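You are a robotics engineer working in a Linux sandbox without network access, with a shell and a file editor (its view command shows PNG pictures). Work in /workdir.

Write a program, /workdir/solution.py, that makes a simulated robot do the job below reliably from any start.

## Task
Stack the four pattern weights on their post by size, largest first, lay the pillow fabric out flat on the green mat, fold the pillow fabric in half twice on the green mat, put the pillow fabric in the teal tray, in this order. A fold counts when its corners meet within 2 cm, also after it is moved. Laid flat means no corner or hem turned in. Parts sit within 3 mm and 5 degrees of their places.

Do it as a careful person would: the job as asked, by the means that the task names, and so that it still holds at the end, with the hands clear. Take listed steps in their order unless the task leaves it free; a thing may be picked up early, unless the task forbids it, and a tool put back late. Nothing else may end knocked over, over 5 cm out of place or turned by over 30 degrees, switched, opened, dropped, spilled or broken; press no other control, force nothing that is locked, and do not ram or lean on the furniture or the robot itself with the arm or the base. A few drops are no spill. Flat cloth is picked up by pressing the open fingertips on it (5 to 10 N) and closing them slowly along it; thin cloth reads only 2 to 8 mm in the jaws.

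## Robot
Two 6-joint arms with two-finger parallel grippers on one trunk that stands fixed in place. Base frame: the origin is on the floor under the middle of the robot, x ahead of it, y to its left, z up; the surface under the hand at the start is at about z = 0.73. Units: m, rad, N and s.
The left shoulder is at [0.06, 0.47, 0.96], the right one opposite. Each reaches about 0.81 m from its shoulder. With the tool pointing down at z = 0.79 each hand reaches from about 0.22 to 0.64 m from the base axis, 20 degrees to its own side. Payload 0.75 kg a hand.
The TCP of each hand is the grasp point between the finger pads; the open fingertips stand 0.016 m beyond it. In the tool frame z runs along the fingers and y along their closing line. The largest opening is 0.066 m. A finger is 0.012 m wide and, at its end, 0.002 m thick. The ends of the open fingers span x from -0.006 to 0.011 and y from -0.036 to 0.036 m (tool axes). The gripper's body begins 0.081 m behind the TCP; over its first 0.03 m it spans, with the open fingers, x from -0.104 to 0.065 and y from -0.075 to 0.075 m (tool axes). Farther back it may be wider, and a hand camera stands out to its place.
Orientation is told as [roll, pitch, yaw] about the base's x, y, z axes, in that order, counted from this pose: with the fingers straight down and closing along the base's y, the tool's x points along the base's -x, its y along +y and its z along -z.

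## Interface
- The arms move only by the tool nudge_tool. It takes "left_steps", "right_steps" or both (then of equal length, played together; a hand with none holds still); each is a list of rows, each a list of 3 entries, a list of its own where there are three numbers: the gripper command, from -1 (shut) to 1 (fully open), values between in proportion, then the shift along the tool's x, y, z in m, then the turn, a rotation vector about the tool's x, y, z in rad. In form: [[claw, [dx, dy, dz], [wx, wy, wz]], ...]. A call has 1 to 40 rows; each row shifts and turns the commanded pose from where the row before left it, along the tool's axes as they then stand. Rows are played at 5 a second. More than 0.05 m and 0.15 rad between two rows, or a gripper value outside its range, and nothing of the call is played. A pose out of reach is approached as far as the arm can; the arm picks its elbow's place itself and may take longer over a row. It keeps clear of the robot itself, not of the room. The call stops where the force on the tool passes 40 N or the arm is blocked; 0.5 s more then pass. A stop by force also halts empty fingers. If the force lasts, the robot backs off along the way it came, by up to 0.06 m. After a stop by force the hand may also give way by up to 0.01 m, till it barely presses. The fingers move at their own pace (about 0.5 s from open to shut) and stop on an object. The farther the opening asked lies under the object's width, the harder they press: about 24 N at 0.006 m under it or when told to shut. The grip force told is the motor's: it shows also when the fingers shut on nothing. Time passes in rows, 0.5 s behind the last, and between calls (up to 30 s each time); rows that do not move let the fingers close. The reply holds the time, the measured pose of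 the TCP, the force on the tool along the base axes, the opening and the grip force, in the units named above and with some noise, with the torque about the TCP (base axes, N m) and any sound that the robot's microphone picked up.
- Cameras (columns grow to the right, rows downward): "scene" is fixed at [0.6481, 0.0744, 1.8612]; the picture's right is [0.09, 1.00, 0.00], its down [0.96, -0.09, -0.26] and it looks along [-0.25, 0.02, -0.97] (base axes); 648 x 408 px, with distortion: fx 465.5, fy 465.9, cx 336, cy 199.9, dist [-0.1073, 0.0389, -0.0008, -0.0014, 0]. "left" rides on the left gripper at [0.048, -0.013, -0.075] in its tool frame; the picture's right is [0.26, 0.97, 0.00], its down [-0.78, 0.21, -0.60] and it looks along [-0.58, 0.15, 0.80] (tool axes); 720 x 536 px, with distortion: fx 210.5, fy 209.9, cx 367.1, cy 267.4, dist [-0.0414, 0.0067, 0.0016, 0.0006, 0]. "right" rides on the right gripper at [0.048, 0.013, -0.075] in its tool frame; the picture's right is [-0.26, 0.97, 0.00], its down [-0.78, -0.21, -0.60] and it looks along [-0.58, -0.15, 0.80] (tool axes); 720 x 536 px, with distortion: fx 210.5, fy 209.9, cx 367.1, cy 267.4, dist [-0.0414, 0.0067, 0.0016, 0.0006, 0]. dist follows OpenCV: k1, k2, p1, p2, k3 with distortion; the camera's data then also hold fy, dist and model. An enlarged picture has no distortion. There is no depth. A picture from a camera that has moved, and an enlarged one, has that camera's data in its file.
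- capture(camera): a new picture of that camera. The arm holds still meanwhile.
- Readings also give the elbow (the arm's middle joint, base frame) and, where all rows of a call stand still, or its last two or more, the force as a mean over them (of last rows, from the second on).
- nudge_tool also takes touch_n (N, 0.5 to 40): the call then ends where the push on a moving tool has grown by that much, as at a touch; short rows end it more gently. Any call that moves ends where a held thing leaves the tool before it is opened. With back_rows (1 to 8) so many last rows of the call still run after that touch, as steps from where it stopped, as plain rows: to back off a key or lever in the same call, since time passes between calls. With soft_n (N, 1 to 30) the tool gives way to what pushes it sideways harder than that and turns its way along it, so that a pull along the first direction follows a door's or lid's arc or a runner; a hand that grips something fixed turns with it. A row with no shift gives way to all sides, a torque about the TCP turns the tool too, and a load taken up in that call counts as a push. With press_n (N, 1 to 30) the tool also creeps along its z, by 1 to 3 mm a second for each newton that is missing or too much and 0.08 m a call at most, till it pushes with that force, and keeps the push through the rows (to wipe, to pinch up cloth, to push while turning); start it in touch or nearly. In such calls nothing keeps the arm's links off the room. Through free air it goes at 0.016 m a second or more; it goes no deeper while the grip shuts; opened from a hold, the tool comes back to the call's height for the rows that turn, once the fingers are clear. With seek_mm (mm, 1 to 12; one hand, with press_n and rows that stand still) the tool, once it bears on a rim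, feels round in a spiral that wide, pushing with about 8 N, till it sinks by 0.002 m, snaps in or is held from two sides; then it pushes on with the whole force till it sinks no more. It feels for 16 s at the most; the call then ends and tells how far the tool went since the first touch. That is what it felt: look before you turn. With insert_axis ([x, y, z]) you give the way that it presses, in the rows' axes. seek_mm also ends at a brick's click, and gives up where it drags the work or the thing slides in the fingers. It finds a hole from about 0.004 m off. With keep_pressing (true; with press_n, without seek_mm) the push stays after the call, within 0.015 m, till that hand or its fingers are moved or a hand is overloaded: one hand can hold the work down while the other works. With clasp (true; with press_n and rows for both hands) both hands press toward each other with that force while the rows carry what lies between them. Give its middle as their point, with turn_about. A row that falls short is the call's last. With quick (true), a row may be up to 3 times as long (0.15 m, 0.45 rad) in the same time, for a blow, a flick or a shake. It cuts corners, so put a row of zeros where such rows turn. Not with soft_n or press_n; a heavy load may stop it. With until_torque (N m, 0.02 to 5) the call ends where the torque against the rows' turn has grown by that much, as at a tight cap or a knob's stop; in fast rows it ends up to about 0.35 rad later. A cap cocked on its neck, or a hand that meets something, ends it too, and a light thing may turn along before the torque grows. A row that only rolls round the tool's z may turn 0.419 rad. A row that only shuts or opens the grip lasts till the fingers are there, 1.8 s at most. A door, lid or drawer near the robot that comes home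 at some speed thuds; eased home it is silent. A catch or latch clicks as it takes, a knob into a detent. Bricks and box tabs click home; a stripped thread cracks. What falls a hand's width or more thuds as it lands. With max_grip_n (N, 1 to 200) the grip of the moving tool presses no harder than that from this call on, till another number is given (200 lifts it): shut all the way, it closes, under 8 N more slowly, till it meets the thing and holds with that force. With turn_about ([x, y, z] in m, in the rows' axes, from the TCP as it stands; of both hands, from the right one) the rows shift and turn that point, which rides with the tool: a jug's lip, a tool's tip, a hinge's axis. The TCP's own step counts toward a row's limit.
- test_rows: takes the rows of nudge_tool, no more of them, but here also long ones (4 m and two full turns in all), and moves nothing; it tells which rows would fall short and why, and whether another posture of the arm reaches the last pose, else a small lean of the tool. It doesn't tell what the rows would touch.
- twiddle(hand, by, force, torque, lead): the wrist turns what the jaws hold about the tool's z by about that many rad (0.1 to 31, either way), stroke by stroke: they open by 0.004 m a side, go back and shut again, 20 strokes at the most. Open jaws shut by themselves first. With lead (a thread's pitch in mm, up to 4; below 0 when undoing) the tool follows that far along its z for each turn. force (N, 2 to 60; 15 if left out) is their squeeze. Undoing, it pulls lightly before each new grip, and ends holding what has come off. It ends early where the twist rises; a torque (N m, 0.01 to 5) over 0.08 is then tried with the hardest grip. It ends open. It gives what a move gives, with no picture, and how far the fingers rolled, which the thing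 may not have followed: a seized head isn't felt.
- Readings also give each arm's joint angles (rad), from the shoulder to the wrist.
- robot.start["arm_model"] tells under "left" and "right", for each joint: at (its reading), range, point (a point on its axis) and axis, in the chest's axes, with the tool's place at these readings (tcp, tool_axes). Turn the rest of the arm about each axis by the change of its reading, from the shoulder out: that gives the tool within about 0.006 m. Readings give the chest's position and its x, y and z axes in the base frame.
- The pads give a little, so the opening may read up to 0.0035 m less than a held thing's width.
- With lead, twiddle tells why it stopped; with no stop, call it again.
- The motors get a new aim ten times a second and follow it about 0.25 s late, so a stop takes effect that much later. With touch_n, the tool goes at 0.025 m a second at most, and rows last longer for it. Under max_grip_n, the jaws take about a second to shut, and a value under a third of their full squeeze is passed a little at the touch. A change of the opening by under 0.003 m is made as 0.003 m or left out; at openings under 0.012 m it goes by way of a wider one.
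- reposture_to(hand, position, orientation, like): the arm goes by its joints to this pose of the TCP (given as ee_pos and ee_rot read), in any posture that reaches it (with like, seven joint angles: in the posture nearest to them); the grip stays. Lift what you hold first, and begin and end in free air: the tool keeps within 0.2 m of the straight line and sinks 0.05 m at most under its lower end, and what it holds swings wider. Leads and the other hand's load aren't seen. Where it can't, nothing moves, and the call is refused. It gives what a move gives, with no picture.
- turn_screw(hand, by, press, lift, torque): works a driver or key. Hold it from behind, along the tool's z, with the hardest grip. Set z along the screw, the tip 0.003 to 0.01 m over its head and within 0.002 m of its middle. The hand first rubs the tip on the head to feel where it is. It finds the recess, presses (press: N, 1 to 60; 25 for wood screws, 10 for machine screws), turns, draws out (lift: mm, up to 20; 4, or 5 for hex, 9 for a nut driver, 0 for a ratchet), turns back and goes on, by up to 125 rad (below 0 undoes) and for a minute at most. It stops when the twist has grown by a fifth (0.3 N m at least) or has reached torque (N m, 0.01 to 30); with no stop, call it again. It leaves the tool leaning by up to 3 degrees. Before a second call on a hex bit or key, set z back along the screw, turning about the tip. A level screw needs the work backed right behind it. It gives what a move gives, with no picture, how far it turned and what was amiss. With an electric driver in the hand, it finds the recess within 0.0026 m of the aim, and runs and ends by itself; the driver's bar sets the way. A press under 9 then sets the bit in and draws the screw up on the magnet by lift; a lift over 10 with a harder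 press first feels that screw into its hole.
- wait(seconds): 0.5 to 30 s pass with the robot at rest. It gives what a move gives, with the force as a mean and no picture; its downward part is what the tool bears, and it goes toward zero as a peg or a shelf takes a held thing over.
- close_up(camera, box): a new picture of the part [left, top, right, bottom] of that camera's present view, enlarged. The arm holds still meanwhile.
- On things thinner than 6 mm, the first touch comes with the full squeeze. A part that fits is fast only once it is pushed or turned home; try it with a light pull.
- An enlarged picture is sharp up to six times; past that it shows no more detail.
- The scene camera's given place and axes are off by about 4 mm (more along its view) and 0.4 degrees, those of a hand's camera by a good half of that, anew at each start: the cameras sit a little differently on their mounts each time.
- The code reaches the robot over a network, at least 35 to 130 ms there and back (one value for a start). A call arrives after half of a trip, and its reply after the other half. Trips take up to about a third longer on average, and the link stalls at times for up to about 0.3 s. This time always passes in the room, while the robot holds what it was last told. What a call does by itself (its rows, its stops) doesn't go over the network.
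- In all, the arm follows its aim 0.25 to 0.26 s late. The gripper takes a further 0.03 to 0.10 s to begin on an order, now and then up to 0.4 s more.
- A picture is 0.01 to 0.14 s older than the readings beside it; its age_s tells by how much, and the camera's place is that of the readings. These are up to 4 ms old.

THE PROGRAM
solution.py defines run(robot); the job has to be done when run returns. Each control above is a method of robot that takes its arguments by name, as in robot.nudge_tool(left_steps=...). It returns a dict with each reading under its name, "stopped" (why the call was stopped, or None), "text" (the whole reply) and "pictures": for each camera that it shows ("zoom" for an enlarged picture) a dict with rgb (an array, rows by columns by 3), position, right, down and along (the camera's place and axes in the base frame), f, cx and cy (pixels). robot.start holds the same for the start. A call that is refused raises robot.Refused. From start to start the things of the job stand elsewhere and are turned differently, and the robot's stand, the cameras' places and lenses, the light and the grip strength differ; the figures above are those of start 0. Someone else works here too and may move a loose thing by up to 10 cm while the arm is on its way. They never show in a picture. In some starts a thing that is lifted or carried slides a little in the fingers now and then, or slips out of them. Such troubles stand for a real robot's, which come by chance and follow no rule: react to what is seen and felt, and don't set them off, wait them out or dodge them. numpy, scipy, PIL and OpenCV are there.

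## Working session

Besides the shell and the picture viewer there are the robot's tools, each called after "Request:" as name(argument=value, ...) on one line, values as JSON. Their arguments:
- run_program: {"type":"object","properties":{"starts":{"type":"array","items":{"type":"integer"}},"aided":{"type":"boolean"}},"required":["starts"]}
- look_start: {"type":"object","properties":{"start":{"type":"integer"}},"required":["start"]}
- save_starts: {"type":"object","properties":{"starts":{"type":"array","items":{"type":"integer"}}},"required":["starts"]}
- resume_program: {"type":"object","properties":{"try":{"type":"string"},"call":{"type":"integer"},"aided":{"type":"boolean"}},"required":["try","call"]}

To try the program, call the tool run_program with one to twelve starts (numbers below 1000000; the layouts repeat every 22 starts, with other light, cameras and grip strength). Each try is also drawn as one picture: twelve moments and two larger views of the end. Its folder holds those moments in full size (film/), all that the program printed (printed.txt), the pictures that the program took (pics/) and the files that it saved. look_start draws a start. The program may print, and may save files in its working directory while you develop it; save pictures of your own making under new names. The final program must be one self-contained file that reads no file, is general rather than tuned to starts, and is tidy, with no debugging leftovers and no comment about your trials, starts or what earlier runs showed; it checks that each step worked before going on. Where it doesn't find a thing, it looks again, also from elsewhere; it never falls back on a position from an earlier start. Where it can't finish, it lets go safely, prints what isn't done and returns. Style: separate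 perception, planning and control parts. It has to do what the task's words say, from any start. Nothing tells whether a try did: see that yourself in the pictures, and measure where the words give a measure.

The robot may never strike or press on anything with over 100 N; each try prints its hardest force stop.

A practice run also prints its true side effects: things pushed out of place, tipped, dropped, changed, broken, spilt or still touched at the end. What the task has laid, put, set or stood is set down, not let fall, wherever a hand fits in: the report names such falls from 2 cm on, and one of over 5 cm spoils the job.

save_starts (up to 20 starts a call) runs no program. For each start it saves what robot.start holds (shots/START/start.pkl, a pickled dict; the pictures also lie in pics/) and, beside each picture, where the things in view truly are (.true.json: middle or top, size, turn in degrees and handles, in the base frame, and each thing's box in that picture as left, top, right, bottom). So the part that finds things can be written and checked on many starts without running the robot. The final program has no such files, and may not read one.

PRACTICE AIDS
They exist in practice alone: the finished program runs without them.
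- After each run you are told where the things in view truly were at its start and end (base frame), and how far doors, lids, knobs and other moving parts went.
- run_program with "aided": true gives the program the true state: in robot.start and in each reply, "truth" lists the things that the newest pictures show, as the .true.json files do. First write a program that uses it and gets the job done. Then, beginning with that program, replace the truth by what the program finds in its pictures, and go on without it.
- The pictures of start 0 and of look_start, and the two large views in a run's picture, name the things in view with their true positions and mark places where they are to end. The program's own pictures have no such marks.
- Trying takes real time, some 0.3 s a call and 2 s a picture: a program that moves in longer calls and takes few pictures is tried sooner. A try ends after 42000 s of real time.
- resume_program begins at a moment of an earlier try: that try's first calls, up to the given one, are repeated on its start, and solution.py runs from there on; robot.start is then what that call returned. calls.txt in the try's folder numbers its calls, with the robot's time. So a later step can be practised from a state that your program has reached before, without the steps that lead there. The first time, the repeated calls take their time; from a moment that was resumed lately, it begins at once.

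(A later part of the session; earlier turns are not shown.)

```bash
cd /workdir && cat src/20_fabric_view* src/35_reach* src/40_fabric_plan* src/55_hands*
```

```text
def tint(rgb):
    """How far colours lie from green toward magenta: about 0 for grey, and the same in light and shade."""
    light = np.log(cv2.GaussianBlur(np.float32(rgb), (0, 0), 1.0) + 12)
    return light @ np.float32([1, -2, 1])


def fabric_patches(top):
    """The parts of a map that show the orange and lavender print, largest first."""
    hue, saturation, value = hue_saturation_value(top.rgb)
    tints = tint(top.rgb)
    orange = (hue > 5) & (hue < 28) & (saturation > 0.4) & (tints > 0.13)
    if top.area(orange) < 2e-4:
        return []
    bright = value > 0.4 * np.median(value[orange])
    printed = (tints > np.median(tints[orange]) - 0.27) & (bright | (saturation > 0.35))
    printed &= cv2.dilate(np.uint8(orange & bright), top.disc(0.036)) > 0
    return top.patches(top.opened(top.closed(printed, 0.003), 0.003), 4e-4)


Tip = namedtuple("Tip", "place inward angle")


class Silhouette:
    """The fabric's outline on the table."""

    SPACING = 0.002

    def __init__(self, top, patch):
        self.area = top.area(patch)
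        self.middle = top.places[patch].mean(0)
        rim = ndimage.gaussian_filter1d(top.outline(patch), 1.5, axis=0, mode="wrap")
        run = np.r_[0, np.cumsum(length(np.diff(rim, axis=0)))]
        self.rim = np.stack([np.interp(np.arange(0, run[-1], self.SPACING), run, part) for part in rim.T], -1)
        self.box = Rectangle.around(self.rim)

    def depth(self, place):
        """How far a place lies inside the outline; negative outside."""
        return cv2.pointPolygonTest(np.float32(self.rim), (float(place[0]), float(place[1])), True)

    def stretch(self, place, distance):
        """The rim from a place on for some way: anticlockwise, or back if the distance is negative."""
        steps = np.arange(int(abs(distance) / self.SPACING) + 1) * int(np.sign(distance))
        return self.rim[(np.argmin(length(self.rim - place)) + steps) % len(self.rim)]

    def tip_at(self, place):
        ahead, behind = (unit(self.stretch(place, way)[-1] - place) for way in (0.045, -0.045))
        angle = (bearing(behind) - bearing(ahead)) % (2 * np.pi)
        return Tip(place, heading(bearing(ahead) + angle / 2), angle)

    def tip_toward(self, direction):
        return self.tip_at(self.rim[np.argmax(self.rim @ direction)])

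    def tips(self):
        """The outline's pointed places, anticlockwise."""
        angles = np.array([self.tip_at(place).angle for place in self.rim])
        sharpest = angles == ndimage.minimum_filter1d(angles, 31, mode="wrap")
        return [self.tip_at(place) for place in self.rim[sharpest & (angles < 2.3)]]

    def corners(self):
        """The four outermost tips: near right, far right, far left, near left."""
        return [self.tip_toward(self.box.axes @ np.sign(self.box.local(corner))) for corner in self.box.corners]

    def nearest(self, place):
        return self.rim[np.argmin(length(self.rim - place[:2]))]

    def is_sharp(self, corner):
        """A corner that is turned in or under shows as a blunt one."""
        ahead, behind = (unit(self.stretch(corner.place, way)[-1] - corner.place) for way in (0.016, -0.016))
        return np.arccos(ahead @ behind) < 2.02

    def sides(self):
        """The lengths from corner to corner: right, far, left, near."""
        places = np.array([corner.place for corner in self.corners()])
        return length(np.roll(places, -1, axis=0) - places)

    def deepest_dent(self):
        """How far the rim falls back behind the straight lines from corner to corner."""
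        places = np.array([corner.place for corner in self.corners()])
        return max(-self.depth(place) for place in np.linspace(places, np.roll(places, 1, axis=0), 30).reshape(-1, 2))

    def is_flat(self):
        return (self.area > 0.972 * FABRIC_SIZE.prod() and all(map(self.is_sharp, self.corners()))
                and np.all(self.sides() > np.tile(FABRIC_SIZE, 2) - 0.02) and self.deepest_dent() < 0.013)


def tip_near(view, tip):
    """A tip of the fabric as a closer picture shows it; None if it is gone."""
    top = TopView(view, tip.place, 0.13, 0.001, 0.002)
    patches = fabric_patches(top)
    if not patches:
        return None
    seen = Silhouette(top, patches[0])
    near = seen.rim[length(seen.rim - tip.place) < 0.022]
    return tip._replace(place=near[np.argmin(near @ tip.inward)]) if len(near) else None


def corner_near(view, near, outward):
    """The outermost place of the fabric in a diagonal direction, near where a corner should be."""
    top = TopView(view, near, 0.1, 0.001, 0.003)
    patches = fabric_patches(top)
    if not patches:
        return None
    place = Silhouette(top, patches[0]).tip_toward(outward).place + 0.002 * unit(outward)
    return place if np.abs(place - near).max() < 0.085 else None


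def fabric_extent(view):
    """A rectangle around the fabric, wherever it is on the table; None if it is not to be seen."""
    top = TopView(view, (0.5, 0.0), 0.75, 0.002, 0.02)
    patches = [patch for patch in fabric_patches(top) if top.area(patch) > 0.004]
    return Rectangle.around(top.outline(patches[0])) if patches else None


def hand_shape(opening):
    """Points on the outside of a hand, from the point between its fingertips, in tool axes."""
    halves = [(0.005 + 0.38 * back, opening / 2 + 0.002 + 0.42 * back, back) for back in np.linspace(0, 0.063, 8)]
    halves += [(0.022, 0.076, 0.09), (0.022, 0.05, 0.09), (0.0, 0.076, 0.09), (0.035, 0.035, 0.19)]
    points = [(a * x, b * y, -back) for x, y, back in halves for a, b in product((-1, 1), repeat=2)]
    camera_and_mount = [(0.04, 0.089), (0.06, 0.089), (-0.075, 0.122), (-0.105, 0.11), (-0.118, 0.135)]
    return np.array(points + [(x, y, -back) for x, back in camera_and_mount for y in (-0.024, 0, 0.024)])


def clearance(obstacles, points, inside=None):
    """How far points lie from the nearest obstacle; the one given as `inside` is hollow."""
    least = np.full(points.shape[:-1], 1.0)
    for obstacle in obstacles:
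        aside = obstacle.outline.depth(points) * (1 if obstacle is inside else -1)
        least = np.minimum(least, np.maximum(aside, points[..., 2] - TABLE_Z - obstacle.height))
    return least


def hand_pose(arm, point, facing=None, obstacles=(), opening=0.0, twist=0.0, level=False, inside=None, lean=(0, 0)):
    """The pose that gets the fingertips to a point clear of obstacles, as upright and as nearly
    facing a given way as can be; also what that costs, which is over 10 if it cannot be done.

    twist: how far the hand may be turned from that way.  level: both fingertips at one height.
    lean: the way that the fingers had best point, as long as their angle from upright."""
    outward = arm.outward(point)
    wanted = bearing(outward if facing is None else facing)
    leans = np.arange(-0.6, 1.5, 0.06)
    turns, ahead, aside = (part.ravel() for part in np.meshgrid(
        np.linspace(-twist, twist, 1 + 2 * int(twist / 0.1)), leans, [0.0] if level else np.linspace(-0.48, 0.48, 9)))
    toward = heading(wanted + turns) if level else outward[None]
    toward = toward * np.where(toward @ outward < 0, -1, 1)[:, None]
    tilts = ahead[:, None] * toward[:, ::-1] * [1, -1] + aside[:, None] * toward
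    axes = (Rotation.from_rotvec(np.c_[tilts, np.zeros(len(tilts))])
            * Rotation.from_rotvec((wanted + turns)[:, None] * UP)).as_matrix() @ TOOL_DOWN
    shape = hand_shape(opening)
    body = point + shape @ axes.transpose(0, 2, 1)
    over_table = (body[..., 2] - TABLE_Z)[:, shape[:, 2] < -0.05].min(1)
    gap = np.minimum(clearance(obstacles, body, inside).min(1), over_table)
    short = arm.overreach(point, axes)
    cost = (turns ** 2 + length(tilts + leftward(lean)) ** 2 + 6000 * np.maximum(0.018 - gap, 0) ** 2
            + 10 * (gap < 0) + (short > 0) * (20 + 1000 * short))
    best = np.argmin(cost)
    return Pose(np.asarray(point, float), axes[best]), cost[best]


def reaching(arm, point, facing=None):
    """An easy pose in free air."""
    return hand_pose(arm, point, facing)[0]


def facing_of(pose):
    """The way that a hand would face if it were stood upright."""
    return unit(leftward(-pose.axes[:2, 1]) - pose.axes[:2, 0])


def raised(pose, height):
    return Pose(pose.point + height * UP, pose.axes)


# How far behind a tip of the fabric the jaws shut, how wide they open for it, how far to the left
# of the tip's middle line they shut, and the angle from that line to the pleat that they raise.
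Bite = namedtuple("Bite", "depth opening aside slant", defaults=(0.0, 0.0))
HEAP_BITE = Bite(0.05, 0.044)
TIP_BITE = Bite(0.036, 0.052, 0.0, np.pi / 2)


def plan_pinch(arm, table, place, facing, opening, twist):
    """The pose that sets both fingertips on the fabric about a place, and what it costs."""
    pose, cost = hand_pose(arm, above(place, table.floor_at(place)), facing, table.obstacles, opening, twist,
                           level=True, inside=table.vessels.get(table.vessel_at(place)))
    return raised(pose, 0.001 + 0.004 * abs(pose.axes[2, 0])), cost


def plan_bite(arm, table, tip, bite, swing):
    """The pose in which to pinch a tip that will then be turned by some angle, and what it costs."""
    place = tip.place + bite.depth * tip.inward + bite.aside * leftward(tip.inward)
    outward = bearing(arm.outward(place))
    twist = min((wrapped(bearing(tip.inward) + bite.slant + half - outward) for half in (0, np.pi)),
                key=lambda option: max(abs(option), abs(option + swing)))
    return plan_pinch(arm, table, place, heading(outward + twist), bite.opening, twist=1.5)


def plan_scoop(arm, table, hem, inward, bite):
    """The pose with one fingertip on the mat before a hem and one on the fabric, and what it costs."""
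    opening = bite + SCOOP_RUN_UP
    facing = leftward(inward) * np.copysign(1, leftward(inward) @ arm.outward(hem))
    pose, cost = plan_pinch(arm, table, hem + (bite - opening / 2) * inward, facing, opening, twist=0.0)
    axes = turn(-SCOOP_TILT * np.r_[leftward(inward), 0]) @ pose.axes
    return Pose(pose.point + SCOOP_TILT * opening / 2 * UP, axes), cost


def plan_heap_grip(arms, table, seen, tried):
    """The hand and the tip by which to lift a heap of fabric, keeping away from places tried in vain."""
    tips = [Tip(tip.place, unit(seen.middle - tip.place) if table.vessel_at(seen.middle) else tip.inward, tip.angle)
            for tip in seen.corners() + seen.tips()]

    def cost(option):
        hand, tip = option
        return (0.2 * plan_bite(arms[hand], table, tip, HEAP_BITE, 0.0)[1] + 0.3 * tip.angle + tip.place[0]
                + 2 * length(tip.place - table.mat.middle) + 0.3 * sum(length(tip.place - place) < 0.03 for place in tried))

    return min(product(HANDS, tips), key=cost)


def plan_spot(table):
    """Where the flat fabric is to lie: on the mat, near the robot, and clear of what stands around."""
    mat, obstacles = table.mat, table.obstacles
    edge = np.linspace(-0.5, 0.5, 12)
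    rim = np.array([part for t in edge for part in ((t, -0.5), (t, 0.5), (0.5, t))]) * FABRIC_SIZE

    def cost(spot):
        free = clearance(obstacles, above(spot.place(rim))).min()
        elbow_room = clearance([thing for thing in obstacles if thing.height > 0.02], above(spot.corners))
        return (30 * max(0.015 - free, 0) + 30 * max(0.015 - mat.depth(spot.corners).min(), 0)
                + 30 * np.sum(np.maximum(0.09 - elbow_room, 0) ** 2) + abs(spot.middle[0] - 0.46) + 3 * spot.yaw ** 2
                + 0.5 * abs(mat.local(spot.middle)[1]))

    return min((Rectangle(mat.place((x, y)), FABRIC_SIZE, mat.yaw + yaw) for x, y, yaw in product(
        np.arange(-0.04, 0.041, 0.01), np.arange(-0.05, 0.051, 0.005), np.arange(-0.2, 0.21, 0.04))), key=cost)


def trailing_corner(seen, trail, held):
    """Of the tips that trailed as the fabric was laid down, the one farthest from a held place.

    What trails has hung lowest before, so it is a true corner."""
    tips = [tip for tip in seen.tips() if tip.angle < 2.2 and (tip.place - seen.middle) @ trail > 0.05]
    return max(tips or [seen.tip_toward(trail)], key=lambda tip: length(tip.place - held) + tip.place @ trail)


def held_across(spot, ahead, span, height):
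    """Both hands' points when they hold an edge across a spot, some way ahead of its middle."""
    return {hand: above(spot.place((ahead, SIDE[hand] * span / 2)), height) for hand in HANDS}


def landing(drop, height):
    """For fabric that hangs down by a drop: how far short of its place and how high the held edge
    goes on the way down, so that the rest trails out behind it."""
    return [(drop + 0.05, drop + 0.04), (drop + 0.05, drop + 0.015), (0.78 * drop, 0.78 * drop),
            (0.03, 0.02 + height), (0.0, height)]


def plan_carry(arms, table, facings, stations):
    """Each holding hand's poses through stations, which tell the fingertips' points by hand.

    Two hands that hold the fabric up lean away from each other, so that they keep clear of it."""
    paths = {hand: [] for hand in stations[0]}
    for station in stations:
        middle = np.mean(list(station.values()), axis=0)
        for hand, point in station.items():
            lean = unit((middle - point)[:2]) * max(point[2] - TABLE_Z, 1.2 - 7 * length((middle - point)[:2]))
            outward = bearing(arms[hand].outward(point))
            facing = heading(outward + np.clip(wrapped(bearing(facings[hand]) - outward), -2.4, 2.4))
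            paths[hand].append(hand_pose(arms[hand], point, facing, table.obstacles, 0.03, 0.3, lean=lean,
                                         inside=table.vessels.get(table.vessel_at(point)))[0])
    return paths


def travel(rig, poses, opening=None, rest=0):
    """Go over everything on the table to above the given poses."""
    paths = {}
    for hand, pose in poses.items():
        paths[hand] = [end if end.point[2] > TABLE_Z + TRAVEL_HEIGHT else Pose(above(end.point, TRAVEL_HEIGHT), end.axes)
                       for end in (rig.goal(hand), pose)]
    return rig.move(paths, speed=0.23, jaws=None if opening is None else dict.fromkeys(poses, opening), rest=rest)


def carry(rig, table, facings, stations, speed=0.2, rest=0):
    """Lead the hands that hold the fabric through stations."""
    if not rig.move(plan_carry(rig.arms, table, facings, stations), speed, rest=rest):
        raise Mishap("a hand was stopped on its way")


def press_down(rig, hand, pose, push=PINCH_PUSH):
    """Set the fingertips down with a light push."""
    if length(rig.goal(hand).point - pose.point) > 0.02:
        rig.move({hand: raised(pose, 0.012)})
    pose = Pose(pose.point + np.clip(rig.goal(hand).point - rig.tip(hand).point, -0.006, 0.006), pose.axes)
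    depth = push / 5000
    for _ in range(4):
        arrived = rig.move({hand: raised(pose, -depth)}, speed=0.06)
        where(rig, hand)  #dev
        lack = push - rig.push(hand)
        if not arrived or -0.7 * push < lack < 0.35 * push:
            return
        depth += lack / 3000


def pinch(rig, hand, pose):
    """Gather a pleat of the uppermost layer between the fingertips."""
    press_down(rig, hand, pose)
    rig.set_jaws({hand: FABRIC_GRIP})
    rig.move({hand: raised(pose, 0.035)}, speed=0.1)
    log('PINCHED', hand, rig.opening(hand)); rig.hand_view(hand)  #dev


def scoop(rig, table, hand, hem, inward, bite):
    """Take all layers at a hem: the inner finger stays on them while the outer one slides up along the mat.

    Tells the pose of the grip."""
    pose, cost = plan_scoop(rig.arms[hand], table, hem, inward, bite)
    if cost > 20:
        raise Mishap("a hem is out of reach")
    opening = bite + SCOOP_RUN_UP
    travel(rig, {hand: pose}, opening)
    press_down(rig, hand, pose)
    shut = Pose(rig.goal(hand).point + np.r_[inward, -SCOOP_TILT] * opening / 2, pose.axes)
    rig.move({hand: shut}, speed=opening / 3.2, jaws={hand: FABRIC_GRIP})
    grip = Pose(rig.tip(hand).point, pose.axes)
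    where(rig, hand); log('scoop cost', cost)  #dev
    rig.move({hand: raised(shut, 0.025)})
    log('PINCHED', hand, rig.opening(hand)); rig.hand_view(hand)  #dev
    return grip


def let_go(rig, hands, opening):
    """Open the jaws and draw the fingers straight up."""
    rig.set_jaws(dict.fromkeys(hands, opening))
    rig.move({hand: raised(rig.goal(hand), 0.07) for hand in hands})


def unpinch(rig, hands, opening=0.056):
    """Set pinched pleats down and spread them out again with the opening fingers."""
    for hand in hands:
        press_down(rig, hand, Pose(above(rig.goal(hand).point, 0.002), rig.goal(hand).axes))
    rig.set_jaws(dict.fromkeys(hands, opening), rows=5)
    rig.move({hand: raised(rig.goal(hand), 0.07) for hand in hands})


def brush_off(rig, hands, stroke, opening=0.03):
    """Let go of a scooped hem and brush its pleat out flat."""
    rig.set_jaws(dict.fromkeys(hands, opening))
    ends = {hand: Pose(rig.goal(hand).point + np.r_[stroke, 0], rig.goal(hand).axes) for hand in hands}
    rig.move({hand: [end, raised(end, 0.07)] for hand, end in ends.items()}, speed=0.1)


def slide(rig, table, place, shift):
    """Shift the uppermost layer at a place under a light fingertip."""
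    floor, inside = table.floor_at(place), table.vessels.get(table.vessel_at(place))
    options = {hand: max((hand_pose(arm, above(end, floor), None, table.obstacles, 0.012, 1.5, level=True, inside=inside)
                          for end in (place, place + shift)), key=lambda option: option[1])
               for hand, arm in rig.arms.items()}
    hand = min(HANDS, key=lambda option: options[option][1])
    if options[hand][1] > 10:
        raise Mishap("a corner is out of reach")
    pose = Pose(above(place, floor + 0.004), options[hand][0].axes)
    travel(rig, {hand: pose}, 0.012)
    press_down(rig, hand, pose, push=5.0)
    end = rig.tip(hand).point[:2] + shift
    for _ in range(2):
        rig.move({hand: Pose(rig.goal(hand).point + np.r_[end - rig.tip(hand).point[:2], 0], pose.axes)}, speed=0.03)
        where(rig, hand)  #dev
    rig.move({hand: raised(Pose(rig.tip(hand).point, pose.axes), 0.04)}, speed=0.1)
```

```bash
cd /workdir && cat src/30_arm* src/50_rig* src/60_calib*
```

```text
# ======================================================================== planning

class ArmModel:
    """One arm's kinematics, both as its motors read and as it truly stands."""

    JOINTS = [0, 1, 3, 4, 5, 6]
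    LEAST_ELBOW_BEND = 0.45
    # Expected size of each error: joint zeros, sag per lever, base shift and turn, camera shift and turn.
    ERROR_SIZES = np.repeat([0.015, 0.05, 0.02, 0.01, 0.015, 0.002, 0.003], [3, 3, 6, 3, 3, 3, 3])

    def __init__(self, told, chest):
        self.zero = np.array(told["at"])[self.JOINTS]
        self.limits = np.array(told["range"])[self.JOINTS].T + [[0.025], [-0.025]]
        self.limits[0, 2] = self.LEAST_ELBOW_BEND
        self.pivots = chest.point + np.array(told["point"])[self.JOINTS] @ chest.axes.T
        self.spindles = unit(np.array(told["axis"])[self.JOINTS] @ chest.axes.T)
        self.tool = Pose(chest.point + chest.axes @ told["tcp"],
                         turn(turn_vector(chest.axes @ np.array(told["tool_axes"]).T)))
        self.shoulder = self.pivots[1]
        self.hand_length = length(self.tool.point - self.pivots[4]) + FINGERTIP[2]
        self.errors = np.zeros(len(self.ERROR_SIZES))
        self.mount = None
        self.sightings = []

    def chain(self, angles):
        """The TCP as the motors read it, with each joint's pivot and axis."""
        axes, shift, pivots, spindles = np.eye(3), np.zeros(3), [], []
        for pivot, spindle, angle in zip(self.pivots, self.spindles, angles - self.zero):
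            pivots.append(axes @ pivot + shift)
            spindles.append(axes @ spindle)
            axes = axes @ turn(spindle * angle)
            shift = pivots[-1] - axes @ pivot
        return Pose(axes @ self.tool.point + shift, axes @ self.tool.axes), np.array(pivots), np.array(spindles)

    def read_pose(self, angles):
        return self.chain(angles)[0]

    def tip_pose(self, angles, errors=None):
        """The true pose of the point between the fingertips."""
        errors = self.errors if errors is None else errors
        tool, pivots, spindles = self.chain(angles)
        arms = (tool.point + pivots[4]) / 2 - pivots
        levers = spindles[:, 1] * arms[:, 0] - spindles[:, 0] * arms[:, 1]
        tool = self.read_pose(angles + errors[:6] + errors[6:12] * levers)
        base = turn(errors[15:18])
        tip = tool.point + tool.axes @ FINGERTIP
        return Pose(self.shoulder + errors[12:15] + base @ (tip - self.shoulder), base @ tool.axes)

    def camera_pose(self, angles, errors=None):
        errors = self.errors if errors is None else errors
        tip = self.tip_pose(angles, errors)
        return Pose(tip.point + tip.axes @ (self.mount.point + errors[18:21]),
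                    tip.axes @ turn(errors[21:]) @ self.mount.axes)

    def calibrate(self, angles, camera):
        """Add one true pose of the hand's camera, and fit the errors to all poses so far."""
        self.sightings.append((angles, camera))

        def misfit(scaled):
            parts = [scaled]
            for posture, seen in self.sightings:
                model = self.camera_pose(posture, scaled * self.ERROR_SIZES)
                miss = np.r_[(model.point - seen.point) / 3e-4, turn_vector(model.axes @ seen.axes.T) / 1e-3]
                parts.append(miss / (1 + miss @ miss / 25) ** 0.25)
            return np.concatenate(parts)

        fit = least_squares(misfit, self.errors / self.ERROR_SIZES, method="lm", ftol=1e-4)
        self.errors = fit.x * self.ERROR_SIZES

    def solve(self, goal, seed, forward=None, ease=0.004):
        """Joint angles near the seed that bring the fingertips to a pose, and how far they miss it.

        The ease trades a little of the hand's lean for a quiet forearm where the wrist is straight."""
        forward = forward or self.tip_pose
        angles = np.array(seed, float)
        weights = np.repeat([1.0, 0.1], 3)
        roll = ease * np.eye(6)[3]
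        for _ in range(40):
            pose = forward(angles)
            miss = weights * np.r_[goal.point - pose.point, turn_vector(goal.axes @ pose.axes.T)]
            _, pivots, spindles = self.chain(angles)
            slopes = np.vstack([weights[:, None] * np.c_[np.cross(spindles, pose.point - pivots), spindles].T, roll])
            for _ in range(2):
                step = np.linalg.solve(slopes.T @ slopes + 1e-5 * np.eye(6), slopes.T @ np.r_[miss, -roll @ angles])
                slopes[:, np.where(step > 0, angles >= self.limits[1], angles <= self.limits[0])] = 0
            moved = np.clip(angles + step * min(1, 0.4 / max(np.abs(step).max(), 1e-9)), *self.limits)
            if np.abs(moved - angles).max() < 1e-4:
                break
            angles = moved
        return angles, float(length(miss))

    def overreach(self, point, axes):
        """By how much the wrist would have to go beyond its reach."""
        lowest = self.limits[1, 1] - 0.025
        stretched = [(lowest, bend) for bend in np.linspace(1.7, 0.7, 6)] + [(lowest - k / 6, 0.7) for k in range(1, 8)]
        tips = [self.tip_pose(np.array([bearing(self.outward(point)), lift, bend, 0, 0.5, 0])) for lift, bend in stretched]
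        farthest = np.array([tip.point - self.hand_length * tip.axes[:, 2] for tip in tips]) - self.shoulder
        wrist = point - self.hand_length * axes[..., 2] - self.shoulder
        return length(wrist[..., :2]) - np.interp(wrist[..., 2], farthest[:, 2], length(farthest[:, :2]))

    def within(self, place, radius):
        """A place, drawn in toward the shoulder if it lies farther out than a radius."""
        return self.shoulder[:2] + self.outward(place) * min(radius, length(place[:2] - self.shoulder[:2]))

    def outward(self, place):
        return unit(np.asarray(place)[:2] - self.shoulder[:2])


def hand_axes(facing, lean=0.0, toward=None):
    """Tool axes for a hand that points down, its camera looking along `facing` and its jaws across
    that; the fingers then lean by an angle toward `toward` (by default, the way that it faces)."""
    toward = facing if toward is None else toward
    return turn(-lean * np.r_[leftward(unit(toward)), 0]) @ turn(bearing(facing) * UP) @ TOOL_DOWN


# ========================================================================= control

class Rig:
    """The robot, moved by true fingertip poses and seen through calibrated cameras."""

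    ROWS_A_SECOND = 5
    ROWS_A_CALL = 40
    # Friction leaves each joint about this far behind its command (rad), and weight this far beyond.
    LAG = np.array([0.003, 0.010, 0.008, 0.002, 0.003, 0.004])
    DROOP = np.array([0.0, 0.010, 0.008, 0.0, 0.0, 0.0])

    def __init__(self, robot):
        self.robot = robot
        self.reading = start = robot.start
        chest = Pose(np.array(start["chest position"]), np.array(start["chest axes"]).T)
        self.arms = {hand: ArmModel(start["arm_model"][hand], chest) for hand in HANDS}
        self.scene = View(start["pictures"]["scene"])
        self.command = {hand: self.read_pose(hand) for hand in HANDS}
        self.aim = {hand: self.angles(hand) for hand in HANDS}
        self.lead = {hand: np.zeros(6) for hand in HANDS}
        self.jaws = {hand: FULL_OPENING for hand in HANDS}
        self.adrift = set(HANDS)
        for hand, arm in self.arms.items():
            tool, camera = self.read_pose(hand), View(start["pictures"][hand]).pose
            arm.mount = Pose((camera.point - tool.point) @ tool.axes - FINGERTIP, tool.axes.T @ camera.axes)

    # ---- readings

    def read_pose(self, hand):
        axes = Rotation.from_euler("xyz", self.reading[hand + "_ee_rot"]).as_matrix() @ TOOL_DOWN
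        return Pose(np.array(self.reading[hand + "_ee_pos"]), axes)

    def angles(self, hand):
        """The joint angles, refined by the pose reading, which has more digits."""
        arm = self.arms[hand]
        told = np.array(self.reading[hand + "_joint angles"])[arm.JOINTS]
        refined, miss = arm.solve(self.read_pose(hand), told, arm.read_pose, ease=0.0)
        return refined if miss < 3e-4 else told

    def tip(self, hand):
        return self.arms[hand].tip_pose(self.angles(hand))

    def goal(self, hand):
        """The fingertip pose last asked for."""
        return self.arms[hand].tip_pose(self.aim[hand])

    def opening(self, hand):
        return self.reading[hand + "_opening"]

    def holds(self, hand):
        return self.jaws[hand] < self.opening(hand) - 0.0012

    def push(self, hand):
        """How hard the hand bears down."""
        return self.reading[hand + "_wrist_force"][2]

    # ---- cameras

    def hand_view(self, hand):
        view = View(self.robot.capture(camera=hand)["pictures"][hand])
        view.pose = self.arms[hand].camera_pose(self.angles(hand))
        return view

    def scene_view(self, around=None):
        """A picture of the whole scene, or an enlarged one of the part around some points."""
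        if around is None:
            view = View(self.robot.capture(camera="scene")["pictures"]["scene"])
        else:
            view = View(self.robot.close_up(camera="scene", box=self.scene.box_around(around))["pictures"]["zoom"])
        view.pose = self.scene.pose
        return view

    # ---- motion

    def move(self, paths, speed=0.2, jaws=None, rest=0, **options):
        """Lead the fingertips of one or both hands through poses, in step; False if stopped on the way."""
        paths = {hand: [path] if isinstance(path, Pose) else list(path) for hand, path in paths.items()}
        tracks = {hand: [self.aim[hand]] for hand in paths}
        for goals in zip(*paths.values()):
            legs = {hand: (self.arms[hand].tip_pose(tracks[hand][-1]), goal) for hand, goal in zip(paths, goals)}
            count = max(max(length(end.point - begin.point) * self.ROWS_A_SECOND / speed,
                            length(turn_vector(begin.axes.T @ end.axes)) / 0.125, 1) for begin, end in legs.values())
            count = int(np.ceil(count - 0.05))
            for (hand, leg), step in product(legs.items(), range(1, count + 1)):
                tracks[hand].append(self.arms[hand].solve(blend(*leg, step / count), tracks[hand][-1])[0])
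        return self.follow({hand: track[1:] + track[-1:] * rest for hand, track in tracks.items()}, jaws, **options)

    def steer(self, hand, pose, speed=0.06):
        """Move to a pose, aiming past it by as much as the hand has missed its last goal."""
        goal, tip = self.goal(hand), self.tip(hand)
        miss = np.clip(goal.point - tip.point, -0.006, 0.006)
        return self.move({hand: Pose(pose.point + miss, pose.axes)}, speed)

    def set_jaws(self, jaws, rows=1, rest=0, **options):
        """Open or shut the jaws, evenly over some rows, with the arms still."""
        return self.play({hand: [self.command[hand]] * (rows + rest) for hand in jaws}, jaws, rows, **options)

    def follow(self, tracks, jaws=None, **options):
        """Play joint tracks, commanding each joint ahead of its aim by what friction holds it back."""
        for hand in sorted(self.adrift.intersection(tracks)):
            self.anchor(hand)
        commands = {hand: [] for hand in tracks}
        for hand, track in tracks.items():
            for angles in track:
                self.lead[hand] = np.clip(self.lead[hand] + 3 * (angles - self.aim[hand]), -self.LAG, self.LAG)
                self.aim[hand] = angles
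                commands[hand].append(self.arms[hand].read_pose(angles + self.lead[hand] - self.DROOP))
        return self.play(commands, jaws or {}, **options)

    def anchor(self, hand):
        """Rows are relative to a command that is unknown at first and after a stop: set it outright."""
        pose = self.arms[hand].read_pose(self.aim[hand] - self.DROOP)
        if pose.point[2] > TABLE_Z + 0.045:
            orientation = Rotation.from_matrix(pose.axes @ TOOL_DOWN).as_euler("xyz")
            try:
                self.reading = self.robot.reposture_to(hand=hand, position=pose.point.tolist(),
                                                       orientation=orientation.tolist(),
                                                       like=self.reading[hand + "_joint angles"])
            except self.robot.Refused:
                return
            self.command[hand] = pose
            self.adrift.discard(hand)

    def play(self, commands, jaws, jaw_rows=None, **options):
        """Go through commanded TCP poses; False if stopped by force.

        Soft things that settle in the jaws also end a call, so the rest is then played on."""
        total = len(next(iter(commands.values())))
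        widths = {hand: np.interp(np.arange(total) + 1, [0, jaw_rows or total],
                                  [self.jaws[hand], jaws.get(hand, self.jaws[hand])]) for hand in commands}
        self.jaws.update(jaws)
        done = 0
        while done < total:
            rows, origins = self.rows_for(commands, widths, done)
            self.reading = self.robot.nudge_tool(**rows, **options)
            if not self.reading["stopped"]:
                done = origins[-1] + 1
                continue
            log('STOP', self.reading["stopped"])  #dev
            self.adrift.update(commands)
            for hand in commands:
                self.command[hand] = self.arms[hand].read_pose(self.angles(hand) - self.DROOP)
            settled = re.search(r"row (\d+).*left the tool", self.reading["text"])
            if not settled:
                for hand in commands:
                    self.aim[hand], self.lead[hand] = self.angles(hand), np.zeros(6)
                return False
            done = origins[min(int(settled[1]), len(origins)) - 1]
        return True

    def rows_for(self, commands, widths, first):
        """The rows of one call, from a given pose on, and the pose that each row leads toward."""
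        rows, origins = {hand + "_steps": [] for hand in commands}, []
        for index in range(first, len(next(iter(commands.values())))):
            legs = {hand: (self.command[hand], poses[index]) for hand, poses in commands.items()}
            parts = 1 + int(max(max(length(end.point - begin.point) / 0.0495,
                                    length(turn_vector(begin.axes.T @ end.axes)) / 0.149)
                                for begin, end in legs.values()))
            if len(origins) + parts > self.ROWS_A_CALL:
                break
            origins += [index] * parts
            for (hand, leg), part in product(legs.items(), range(1, parts + 1)):
                last, pose = self.command[hand], blend(*leg, part / parts)
                rows[hand + "_steps"].append([float(np.clip(2 * widths[hand][index] / FULL_OPENING - 1, -1, 1)),
                                              ((pose.point - last.point) @ last.axes).round(7).tolist(),
                                              turn_vector(last.axes.T @ pose.axes).round(7).tolist()])
                self.command[hand] = pose
        return rows, origins


# ============================================================================= job

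def park(rig, hands=HANDS):
    """Take the hands up and to the sides, out of the scene camera's view of the table."""
    paths = {}
    for hand in hands:
        arm, now = rig.arms[hand], rig.goal(hand)
        facing = heading(-SIDE[hand] * 1.2)
        end = Pose(above(arm.shoulder[:2] + 0.27 * facing, 0.27), hand_axes(facing))
        halfway = blend(now, end, 0.3)
        paths[hand] = [Pose(np.r_[halfway.point[:2], max(halfway.point[2], TABLE_Z + 0.18)], halfway.axes), end]
    rig.move(paths, speed=0.23)


def calibrate(rig):
    """Find the mat, and correct the scene camera and both arms against its grid."""
    park(rig)
    where(rig)  #dev
    mat = find_mat(rig.scene_view())
    if mat is None:
        raise StepFailed("the green mat is not to be seen")
    for _ in range(3):
        view = rig.scene_view(above(mat.grown(0.02).corners))
        pose = camera_pose_on_mat(view, mat)
        if pose is not None:
            pose = match_mat_outline(view, mat, pose)
            log('scene', mat, pose.point - rig.scene.pose.point, np.degrees(turn_vector(pose.axes @ rig.scene.pose.axes.T)))  #dev
            rig.scene.pose = pose
            break
    # Forward and sideways place, height, the hand's turn away from the arm's line, and its lean.
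    stations = [(0.42, 0.16, 0.26, 0.2, 0.2), (0.35, 0.13, 0.06, 0.7, 0.0), (0.45, 0.13, 0.05, 1.3, 0.3),
                (0.55, 0.15, 0.10, 0.6, 0.6), (0.58, 0.24, 0.13, -0.3, 0.25), (0.50, 0.34, 0.14, -1.1, 0.0),
                (0.36, 0.34, 0.13, -1.0, 0.0), (0.33, 0.20, 0.10, -0.4, 0.3), (0.44, 0.16, 0.05, -0.9, 0.5),
                (0.36, 0.16, 0.14, 0.0, 0.1)]
    for x, y, height, twist, lean in stations:
        goals = {}
        for hand, arm in rig.arms.items():
            place = np.array([x, SIDE[hand] * y])
            outward = arm.outward(place)
            facing = heading(bearing(outward) + SIDE[hand] * twist)
            goals[hand] = Pose(above(place, height), hand_axes(facing, lean, outward))
        rig.move(goals, rest=1)
        for h in HANDS: log('lag', h, 1000 * (rig.angles(h) - rig.aim[h]), 1000 * rig.lead[h], rig.aim[h])  #dev
        for hand, arm in rig.arms.items():
            view = rig.hand_view(hand)
            pose = camera_pose_on_mat(view, mat, far_off=not arm.sightings)
            log(hand, pose and ((1000 * (pose.point - view.pose.point)).round(1), np.degrees(turn_vector(pose.axes @ view.pose.axes.T)).round(2)))  #dev
            if pose is not None:
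                arm.calibrate(rig.angles(hand), pose)
    if min(len(arm.sightings) for arm in rig.arms.values()) < 4:
        raise StepFailed("the hands' cameras cannot make out the mat's grid")
    KEEP['mat'] = tuple(mat); KEEP['off'] = np.r_[mat.middle - Spy.truth['green mat']['top'][:2], 0] if Spy.truth else np.zeros(3)  #dev
    return mat
```

```bash
cd /workdir && cat dev.py e19.py mk.py summ.py tops.py pick.py ld.py ed.py
```

```text
# ---------------------------------------------------------------- development hooks
import pickle, time, base64, zlib, traceback
np.set_printoptions(precision=4, suppress=True, linewidth=220)
_LOG = open('log.txt', 'w'); _VIEWS = []; _T0 = time.time()
def log(*a): print(f'[{Spy.n} {Spy.t:.0f}s {time.time()-_T0:.0f}r]', *a, file=_LOG, flush=True)
class Spy:
    n = 0; t = 0.; truth = {}; rig = None; states = {}
    def __init__(s, robot): s._r = robot; s.start = robot.start; s.Refused = robot.Refused; Spy.truth = {t['name']: t for t in robot.start.get('truth', [])}
    def __getattr__(s, name):
        def call(**kw):
            Spy.n += 1
            r = getattr(s._r, name)(**kw); Spy.t = r.get('t', Spy.t)
            Spy.truth.update({t['name']: t for t in r.get('truth', [])})
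            extra = [l for l in r['text'].split('\n') if not l.startswith(('t:', 'left_', 'right_', 'chest', 'left joints', 'right joints', 'taken')) and 'of its own' not in l]
            if extra: log('   >>', name, extra)
            if Spy.rig is not None:
                d = {k: v for k, v in Spy.rig.__dict__.items() if k in ('command', 'aim', 'lead', 'jaws', 'reading', 'adrift')}
                if 't' in r: d['reading'] = r
                d['reading'] = {k: v for k, v in d['reading'].items() if k not in ('pictures', 'truth', 'text', 'arm_model')}
                d['command'] = {h: tuple(p) for h, p in d['command'].items()}
                Spy.states[Spy.n] = pickle.dumps(d)
            return r
        return call
def _spy_view(name):
    plain = getattr(Rig, name)
    def f(self, *a, **k):
        v = plain(self, *a, **k)
        _VIEWS.append(dict(n=Spy.n, kind=name, hand=a[0] if a and isinstance(a[0], str) else None, pose=tuple(v.pose), focal=v.focal, centre=v.centre, distortion=v.distortion,
                           png=cv2.imencode('.png', v.rgb)[1], tips={h: tuple(self.tip(h)) for h in HANDS}, opening={h: self.opening(h) for h in HANDS}, truth=dict(Spy.truth)))
        return v
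    setattr(Rig, name, f)
_spy_view('hand_view'); _spy_view('scene_view')
_plain_init = Rig.__init__
def _init(self, robot): _plain_init(self, robot); Spy.rig = self
Rig.__init__ = _init
def where(rig, *hands):
    for h in hands or HANDS:
        t, g = rig.tip(h), rig.goal(h)
        log('  ', h, t.point, 'err', (1000 * (t.point - g.point)).round(1), np.degrees(turn_vector(t.axes @ g.axes.T)).round(1), 'F', rig.reading[h + '_wrist_force'], 'o', rig.opening(h), 'q', rig.angles(h).round(2))
def fab():
    f = Spy.truth.get('pillow fabric')
    if f: log('   fabric', f['own_corners'], 'open', f['lies_open'], 'top', f['top_z'], {k: v for k, v in f.items() if k not in ('name', 'corners', 'own_corners', 'lies_open', 'top_z', 'centre')}); return np.array(f['own_corners'])
def off_truth(name, p):
    name = {0.058: 'large', 0.05: 'medium', 0.042: 'small', 0.034: 'tiny'}[name] + ' pattern weight' if not isinstance(name, str) else {'basket': 'remnant basket', 'weight tray': 'pattern weight tray'}.get(name, name)
    if name in Spy.truth and 'off' in KEEP: return 'off', (1000 * (p - KEEP['off'][:2] - Spy.truth[name]['centre'][:2])).round(1).tolist(), Spy.truth[name]['centre'][2]
KEEP = {}
def restore(robot):
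    D = pickle.loads(zlib.decompress(base64.b64decode(STATE)))
    key = lambda r: np.r_[r['t'], r['left_ee_pos'], r['right_ee_pos']]
    d = min(D, key=lambda d: np.abs(key(pickle.loads(d['state'])['reading']) - key(robot.start)).sum()); Spy.which = D.index(d) if 0 else [x is d for x in D].index(True)
    log('resumed', d['name'], d['n'], key(pickle.loads(d['state'])['reading']) - key(robot.start))
    real = robot.start; robot.start = d['start']
    for p in robot.start['pictures'].values(): p['rgb'] = np.zeros(p['rgb'], np.uint8)
    rig = Rig(robot); rig.__dict__.update(pickle.loads(d['state'])); rig.command = {h: Pose(*p) for h, p in rig.command.items()}
    for h in HANDS: rig.arms[h].errors = d['errors'][h]
    rig.scene.pose = Pose(*d['scene']); Spy.n = d['n']; KEEP.update(d['keep'])
    return rig, Rectangle(*KEEP['mat'])
def run(robot):
    spy = Spy(robot)
    try: main(spy)
    except BaseException: log(traceback.format_exc()); print(traceback.format_exc()[-600:])
    rig = Spy.rig; st = dict(spy.start); st['pictures'] = {c: {**p, 'rgb': p['rgb'].shape} for c, p in st['pictures'].items()}
    pickle.dump(dict(start=st, states=Spy.states, errors={h: rig.arms[h].errors for h in HANDS}, scene=tuple(rig.scene.pose), keep=KEEP), open('state.pkl', 'wb'))
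    pickle.dump(_VIEWS, open('views.pkl', 'wb')); log('end')
FOCALS=[465,328,323,335,377,316,358,452,301,287,336,358,420,373,321,294,409,330,454,510,494,323]
def variant(rig, starts):
    return int(np.argmin([abs(FOCALS[s] + 0.5 - rig.scene.focal[0]) for s in starts]))
def true_obstacles():
    out = []; off = KEEP['off'][:2]
    for name, size, h in (('teal tray', None, 0.04), ('remnant basket', None, 0.06), ('pattern weight tray', None, 0.012), ('weight post', 0.088, 0.012), ('weight post', 0.05, 0.084)):
        t = Spy.truth.get(name)
        if t: out.append(Obstacle(Rectangle.around(Rectangle(np.array(t['centre'][:2]) + off, np.array([size, size] if size else t['size'][:2]), 0 if size else np.radians(t['yaw'])).corners), h))
        else: log('no truth of', name)
    return out
def gaps():
    if not Spy.truth: return
    C = np.array(Spy.truth['pillow fabric']['own_corners']); D = 1000 * length(C[:, None] - C[None]); log('   GAPS', [int(D[a, b]) for a, b in ((0, 1), (1, 2), (2, 3), (3, 0), (0, 2), (1, 3))])

def held_corners(rig):
    if not Spy.truth: return ''
    C=np.array(Spy.truth['pillow fabric']['own_corners'])+KEEP['off']
    return ' '.join(f"{h[0]}{np.argmin(d)}:{1000*d.min():.0f}" for h in HANDS for d in [length(C-rig.tip(h).point)])
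def TC(): return np.array(Spy.truth['pillow fabric']['own_corners'])[:,:2]+KEEP['off'][:2]
def cg(tag=''):
    if not Spy.truth: return
    C=np.array(Spy.truth['pillow fabric']['own_corners']); C=1000*(C-[0,0,.73]); D=length(C[:,None]-C[None])
    if D.max()>200: k=1+np.argmin(D[0,1:]); a,b=[i for i in (1,2,3) if i!=k]; out=[np.r_[(C[j]-C[i])[:2],C[j,2]].round().astype(int).tolist() for p in sorted([(0,k),(a,b)],key=lambda p:C[p[0],1]) for i,j in [sorted(p,key=lambda i:C[i,2])]]
    else: C=C[np.argsort(C[:,2])]; out=[int(D.max())]+(C-[*C[0,:2],0])[1:].round().astype(int).tolist()
    log('NOTE',tag+str(out).replace(' ',''))
STARTS=[0,1,2,3,4,5,8,7,10,13,16,18]
def pour(rig,table,seen,inset):
    bite=0.034; drop=FABRIC_SIZE[1]-bite; reach=FABRIC_SIZE[1]/2-bite; h='left'
    ahead,across=seen.box.axes.T; c=seen.corners()[2].place
    grip=scoop(rig,table,h,seen.nearest(c-inset*ahead),-across,bite); F={h:facing_of(grip)}; inset=(c-grip.point[:2])@ahead
    p=np.array([grip.point[0]-0.01,c[1]-0.01])
    carry(rig,table,F,[{h:above(p-0.05*across,0.25)},{h:above(p,drop+0.05)}],rest=3)
    carry(rig,table,F,[{h:above(p-s*across,z)} for s,z in ((0,drop+0.015),(0.09,drop-0.06),(0.25,reach+0.04),(0.25,reach+0.015))],0.15,rest=1)
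    near=p-0.04*across+inset*ahead
    corner=sight_corner(rig,h,near,across+ahead); other=sight_corner(rig,h,near-0.155*ahead,across-ahead); KEEP['before']=TC(); cg('free')
    swing=bearing(corner-other)-bearing(ahead); way=heading(bearing(across)+swing); F={h:heading(bearing(F[h])+swing)}
    log('NOTE',f'inset {inset:.3f} swing {swing:.2f}')
    lay_over(rig,table,F,{h:corner+inset*unit(other-corner)-bite*way},way,reach); return way
def repair(rig,table,groups):
    for _ in range(2):
        done=True
        for top,low in groups:
            C=TC(); miss=C[low].mean(0)-C[top]; mid=np.array(Spy.truth['pillow fabric']['centre'][:2])
            if 0.009<length(miss)<0.045:
                slide(rig,table,C[top]+0.018*np.sign(mid-C[top]),miss); done=False; log('NOTE slid',(1000*miss).round().tolist())
        if done: return
        park(rig); look_at_fabric(rig,table); cg('rep'); log('NOTE moved',(1000*length(TC()-C)).round().tolist())
def main(robot):
    global SCOOPED,FABRIC_GRIP,PREFER
    rig=Rig(robot); table=Table(calibrate(rig)); v=variant(rig,STARTS); SCOOPED=v%2; FABRIC_GRIP=[0.002,0.0016][v//6]; PREFER=HANDS[v%3==0]
    park(rig); survey(rig,table); tried=[]; n=v//2
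    while Spy.t<560:
        try:
            seen=spread_out(rig,table,tried); log('NOTE FLAT'); C=TC(); o=np.argsort(C[:,0]); tops=sorted(o[:2],key=lambda k:C[k,1]); lows=sorted(o[2:],key=lambda k:C[k,1])
            fold_lengthwise(rig,table,seen); park(rig); seen=look_at_fabric(rig,table); cg('F1'); log('NOTE moved',(1000*length(TC()-KEEP['before'])[lows]).round().tolist())
            repair(rig,table,[(t,[l]) for t,l in zip(tops,lows)]); seen=look_at_fabric(rig,table)
            if length(TC()[tops]-TC()[lows]).max()>0.03: raise Mishap('fold 1')
            n+=1; log('NOTE',['flip','pour'][n%2])
            way=[fold_across,pour][n%2](rig,table,seen,[0.05,0.07][n//2%2]); park(rig); seen=look_at_fabric(rig,table); cg('F2')
            Z=np.argsort(np.array(Spy.truth['pillow fabric']['own_corners'])[:,2]); repair(rig,table,[(Z[3],Z[:3])]); seen=look_at_fabric(rig,table)
            put_in_tray(rig,table,seen,way); park(rig); look_at_fabric(rig,table); cg('TRAY')
        except Mishap as e:
            log('NOTE MISHAP',e); held=[h for h in HANDS if rig.jaws[h]<0.005]
            if held: set_down(rig,table,plan_spot(table),held)
#!/usr/bin/env python3
"""mk.py [experiment.py [run call]] : build solution.py"""
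import sys, glob, pickle, base64, zlib, re
src=''.join(open(f).read() for f in sorted(glob.glob('/workdir/src/*.py')))
open('/workdir/core.py','w').write(src+'\ndef log(*a): pass\ndef off_truth(*a): pass\n')
if len(sys.argv)==1:
    out=''.join(l for l in src.splitlines(True) if not l.rstrip().endswith('#dev')).rstrip()+'\n'
else:
    out=src.replace('def run(robot)','def real_run(robot)')+open('/workdir/dev.py').read()+''.join(open(f).read() for f in sys.argv[1].split(','))
    if len(sys.argv)>2:
        D=[]
        for arg in sys.argv[2:]:
            r,n=arg.split(':'); d=pickle.load(open(f'/workdir/runs/{r}/state.pkl','rb')); n=int(n)
            d['state']=d.pop('states')[n]; d['n']=n; d['name']=r; D.append(d)
        out+='\nSTATE=%r\n'%base64.b64encode(zlib.compress(pickle.dumps(D)))
open('/workdir/solution.py','w').write(out); compile(out,'solution.py','exec')
import sys,re; sys.path.insert(0,'/workdir')
from ld import runs
for r in runs(sys.argv[1]):
    out=[]
    for l in open(f'/workdir/runs/{r}/log.txt'):
        if m:=re.search(r'PINCHED (.)\w+ (\S+)',l): out.append(f'{m[1].upper()}{1000*float(m[2]):.1f}')
        elif m:=re.search(r'^\[(\d+).* seen (\S+)',l): out.append(f'[{m[1]}:{m[2]}]')
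        elif m:=re.search(r'GAPS (.*)',l): out.append(m[1].replace(' ',''))
        elif m:=re.search(r'NOTE (.*)',l): out.append('{'+m[1]+'}')
        elif m:=re.search(r'^\[(\d+).*>>.*?(left the tool|out of reach|blocked|force)',l): out.append(f'!{m[1]}{m[2]}')
        elif re.match(r'\w*(Error|Failed|Refused)',l): out.append(l.strip()[:80])
    print(r[4:],*out)
import sys; sys.path.insert(0,'/workdir')
from ld import *
def tops(pat,first=36,w=240,last=9999,reach=0.34,out='/workdir/tmp/a.png',sel=None):
    rows=[]
    for r in runs(pat):
        mat=Rectangle(*state(r)['keep']['mat']); row=[]
        for v in views(r):
            if v.kind=='scene_view' and first<=v.n<=last:
                t=TopView(v,mat.middle,reach,reach/w); im=t.rgb.copy()
                f=v.truth.get('pillow fabric')
                if f:
                    off=mat.middle-v.truth['green mat']['top'][:2]
                    for k,c in enumerate(f['own_corners']):
                        c=np.array(c)+np.r_[off,0]; p=hit_level(v.pose.point,(c-v.pose.point)[None])[0]
                        q=tuple(int(x) for x in ((p-t.origin)/t.step)[::-1]); cv2.circle(im,q,4,(0,0,255),-1); cv2.putText(im,str(k),(q[0]+5,q[1]),0,0.9,(0,255,255),2)
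                row.append((im,f"{r.split('start')[1]}:{v.n} {f['lies_open'] if f else ''}"))
        rows.append(row if sel is None else row[sel])
    n=max(map(len,rows)); Z=(np.zeros((8,8,3),np.uint8),'')
    flat=[x for row in rows for x in row+[Z]*(n-len(row))]
    sheet([x[0] for x in flat],n*max(1,1950//(n*w)),w,labels=[x[1] for x in flat],out=out)
if __name__=='__main__': tops(sys.argv[1],*map(int,sys.argv[2:]))
import sys; sys.path.insert(0,'/workdir')
from ld import *
def pick(run,items,cols,w,reach=0.27):
    ims=[];lab=[]
    for it in items:
        s,ns=it.split(':'); r=f'{run}_start{s}'; V=views(r); mat=Rectangle(*state(r)['keep']['mat'])
        for n in ns.split(','):
            a,b=(n.split('-')*2)[:2] if '-' not in n else n.split('-')
            for v in V:
                if int(a)<=v.n<=int(b):
                    if v.kind=='scene_view':
                        f=v.truth.get('pillow fabric')
                        t=TopView(v,f['centre'] if f else mat.middle,reach,reach/320); im=t.rgb.copy()
                        if f:
                            off=mat.middle-v.truth['green mat']['top'][:2]
                            for k,c in enumerate(f['own_corners']):
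                                c=np.array(c)+np.r_[off,0]; p=hit_level(v.pose.point,(c-v.pose.point)[None])[0]
                                q=tuple(int(x) for x in ((p-t.origin)/t.step)[::-1]); cv2.circle(im,q,3,(0,0,255),-1); cv2.putText(im,str(k),(q[0]+5,q[1]),0,0.7,(0,255,255),2)
                        im=im[60:-60]
                    else: im=v.rgb[8:528,40:680]
                    ims.append(im); lab.append(f'{s}:{v.n} {v.hand or ""}')
    sheet(ims,cols,w,labels=lab)
if __name__=='__main__': pick(sys.argv[1],sys.argv[3:],int(sys.argv[2]),1920//int(sys.argv[2]),float(os.environ.get('R',0.27)))
import os; os.environ['OMP_NUM_THREADS']='1'
import pickle, glob, json, sys, time
from core import *
from PIL import Image
np.set_printoptions(precision=4,suppress=True,linewidth=220)
def views(run):
    out=[]
    for d in pickle.load(open(f'/workdir/runs/{run}/views.pkl','rb')):
        v=View.__new__(View); v.__dict__.update(d); v.rgb=cv2.imdecode(d['png'],1); v.pose=Pose(*d['pose']); v.tips={h:Pose(*p) for h,p in d['tips'].items()}; v.run=run; out.append(v)
    return out
def state(run): return pickle.load(open(f'/workdir/runs/{run}/state.pkl','rb'))
def runs(pat): return sorted([os.path.basename(r) for r in glob.glob('/workdir/runs/'+pat) if os.path.exists(r+'/views.pkl')],key=lambda r:(r.split('_')[0],int(r.split('start')[1].split('_')[0])))
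def start(i): return pickle.load(open(f'/workdir/shots/{i}/start.pkl','rb'))
def sheet(ims,cols,w=None,out='/workdir/tmp/a.png',labels=None):
    ims=[np.uint8(i*255) if i.dtype==bool else i for i in ims]
    ims=[np.ascontiguousarray(np.dstack([i]*3) if i.ndim==2 else i) for i in ims]
    if w: ims=[cv2.resize(i,(w,int(i.shape[0]*w/i.shape[1])),interpolation=cv2.INTER_AREA if w<i.shape[1] else cv2.INTER_CUBIC) for i in ims]
    H=max(i.shape[0] for i in ims); W=max(i.shape[1] for i in ims); M=np.zeros((H*((len(ims)+cols-1)//cols),W*cols,3),np.uint8)
    for k,i in enumerate(ims):
        i=i.copy()
        if labels:
            for c,t in (((0,0,0),3),((255,255,0),1)): cv2.putText(i,str(labels[k]),(3,14),0,0.45,c,t,cv2.LINE_AA)
        M[H*(k//cols):H*(k//cols)+i.shape[0],W*(k%cols):W*(k%cols)+i.shape[1]]=i
    Image.fromarray(M).save(out)
def truth(i):
    T=json.load(open(glob.glob(f'/workdir/shots/{i}/pics/*scene*true.json')[0])); T=[v for v in T.values() if isinstance(v,list)][0]
    return {t['name']:t for t in T}
def rig0(i):
    class R: pass
    r=R(); r.start=start(i); return Rig(r)
def sub(path,*pairs):
    path='/workdir/'+path; s=open(path).read()
    for a,b in zip(pairs[::2],pairs[1::2]):
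        assert s.count(a)==1,(path,s.count(a),a); s=s.replace(a,b)
    open(path,'w').write(s)
def redef(path,name,new=''):
    """replace a top-level def/class (or a method, when name starts with 4 spaces)"""
    import re
    path='/workdir/'+path; s=open(path).read(); ind=name[:len(name)-len(name.lstrip())]; name=name.strip()
    m=re.search(rf'^{ind}(def|class) {name}\b.*?(?=^ {{0,{len(ind)}}}\S|\Z)',s,re.S|re.M); assert m,name
    new=new.strip('\n'); tail=m.group(0)[len(m.group(0).rstrip('\n')):]
    open(path,'w').write(s[:m.start()]+(new+tail if new else '')+s[m.end():])
```

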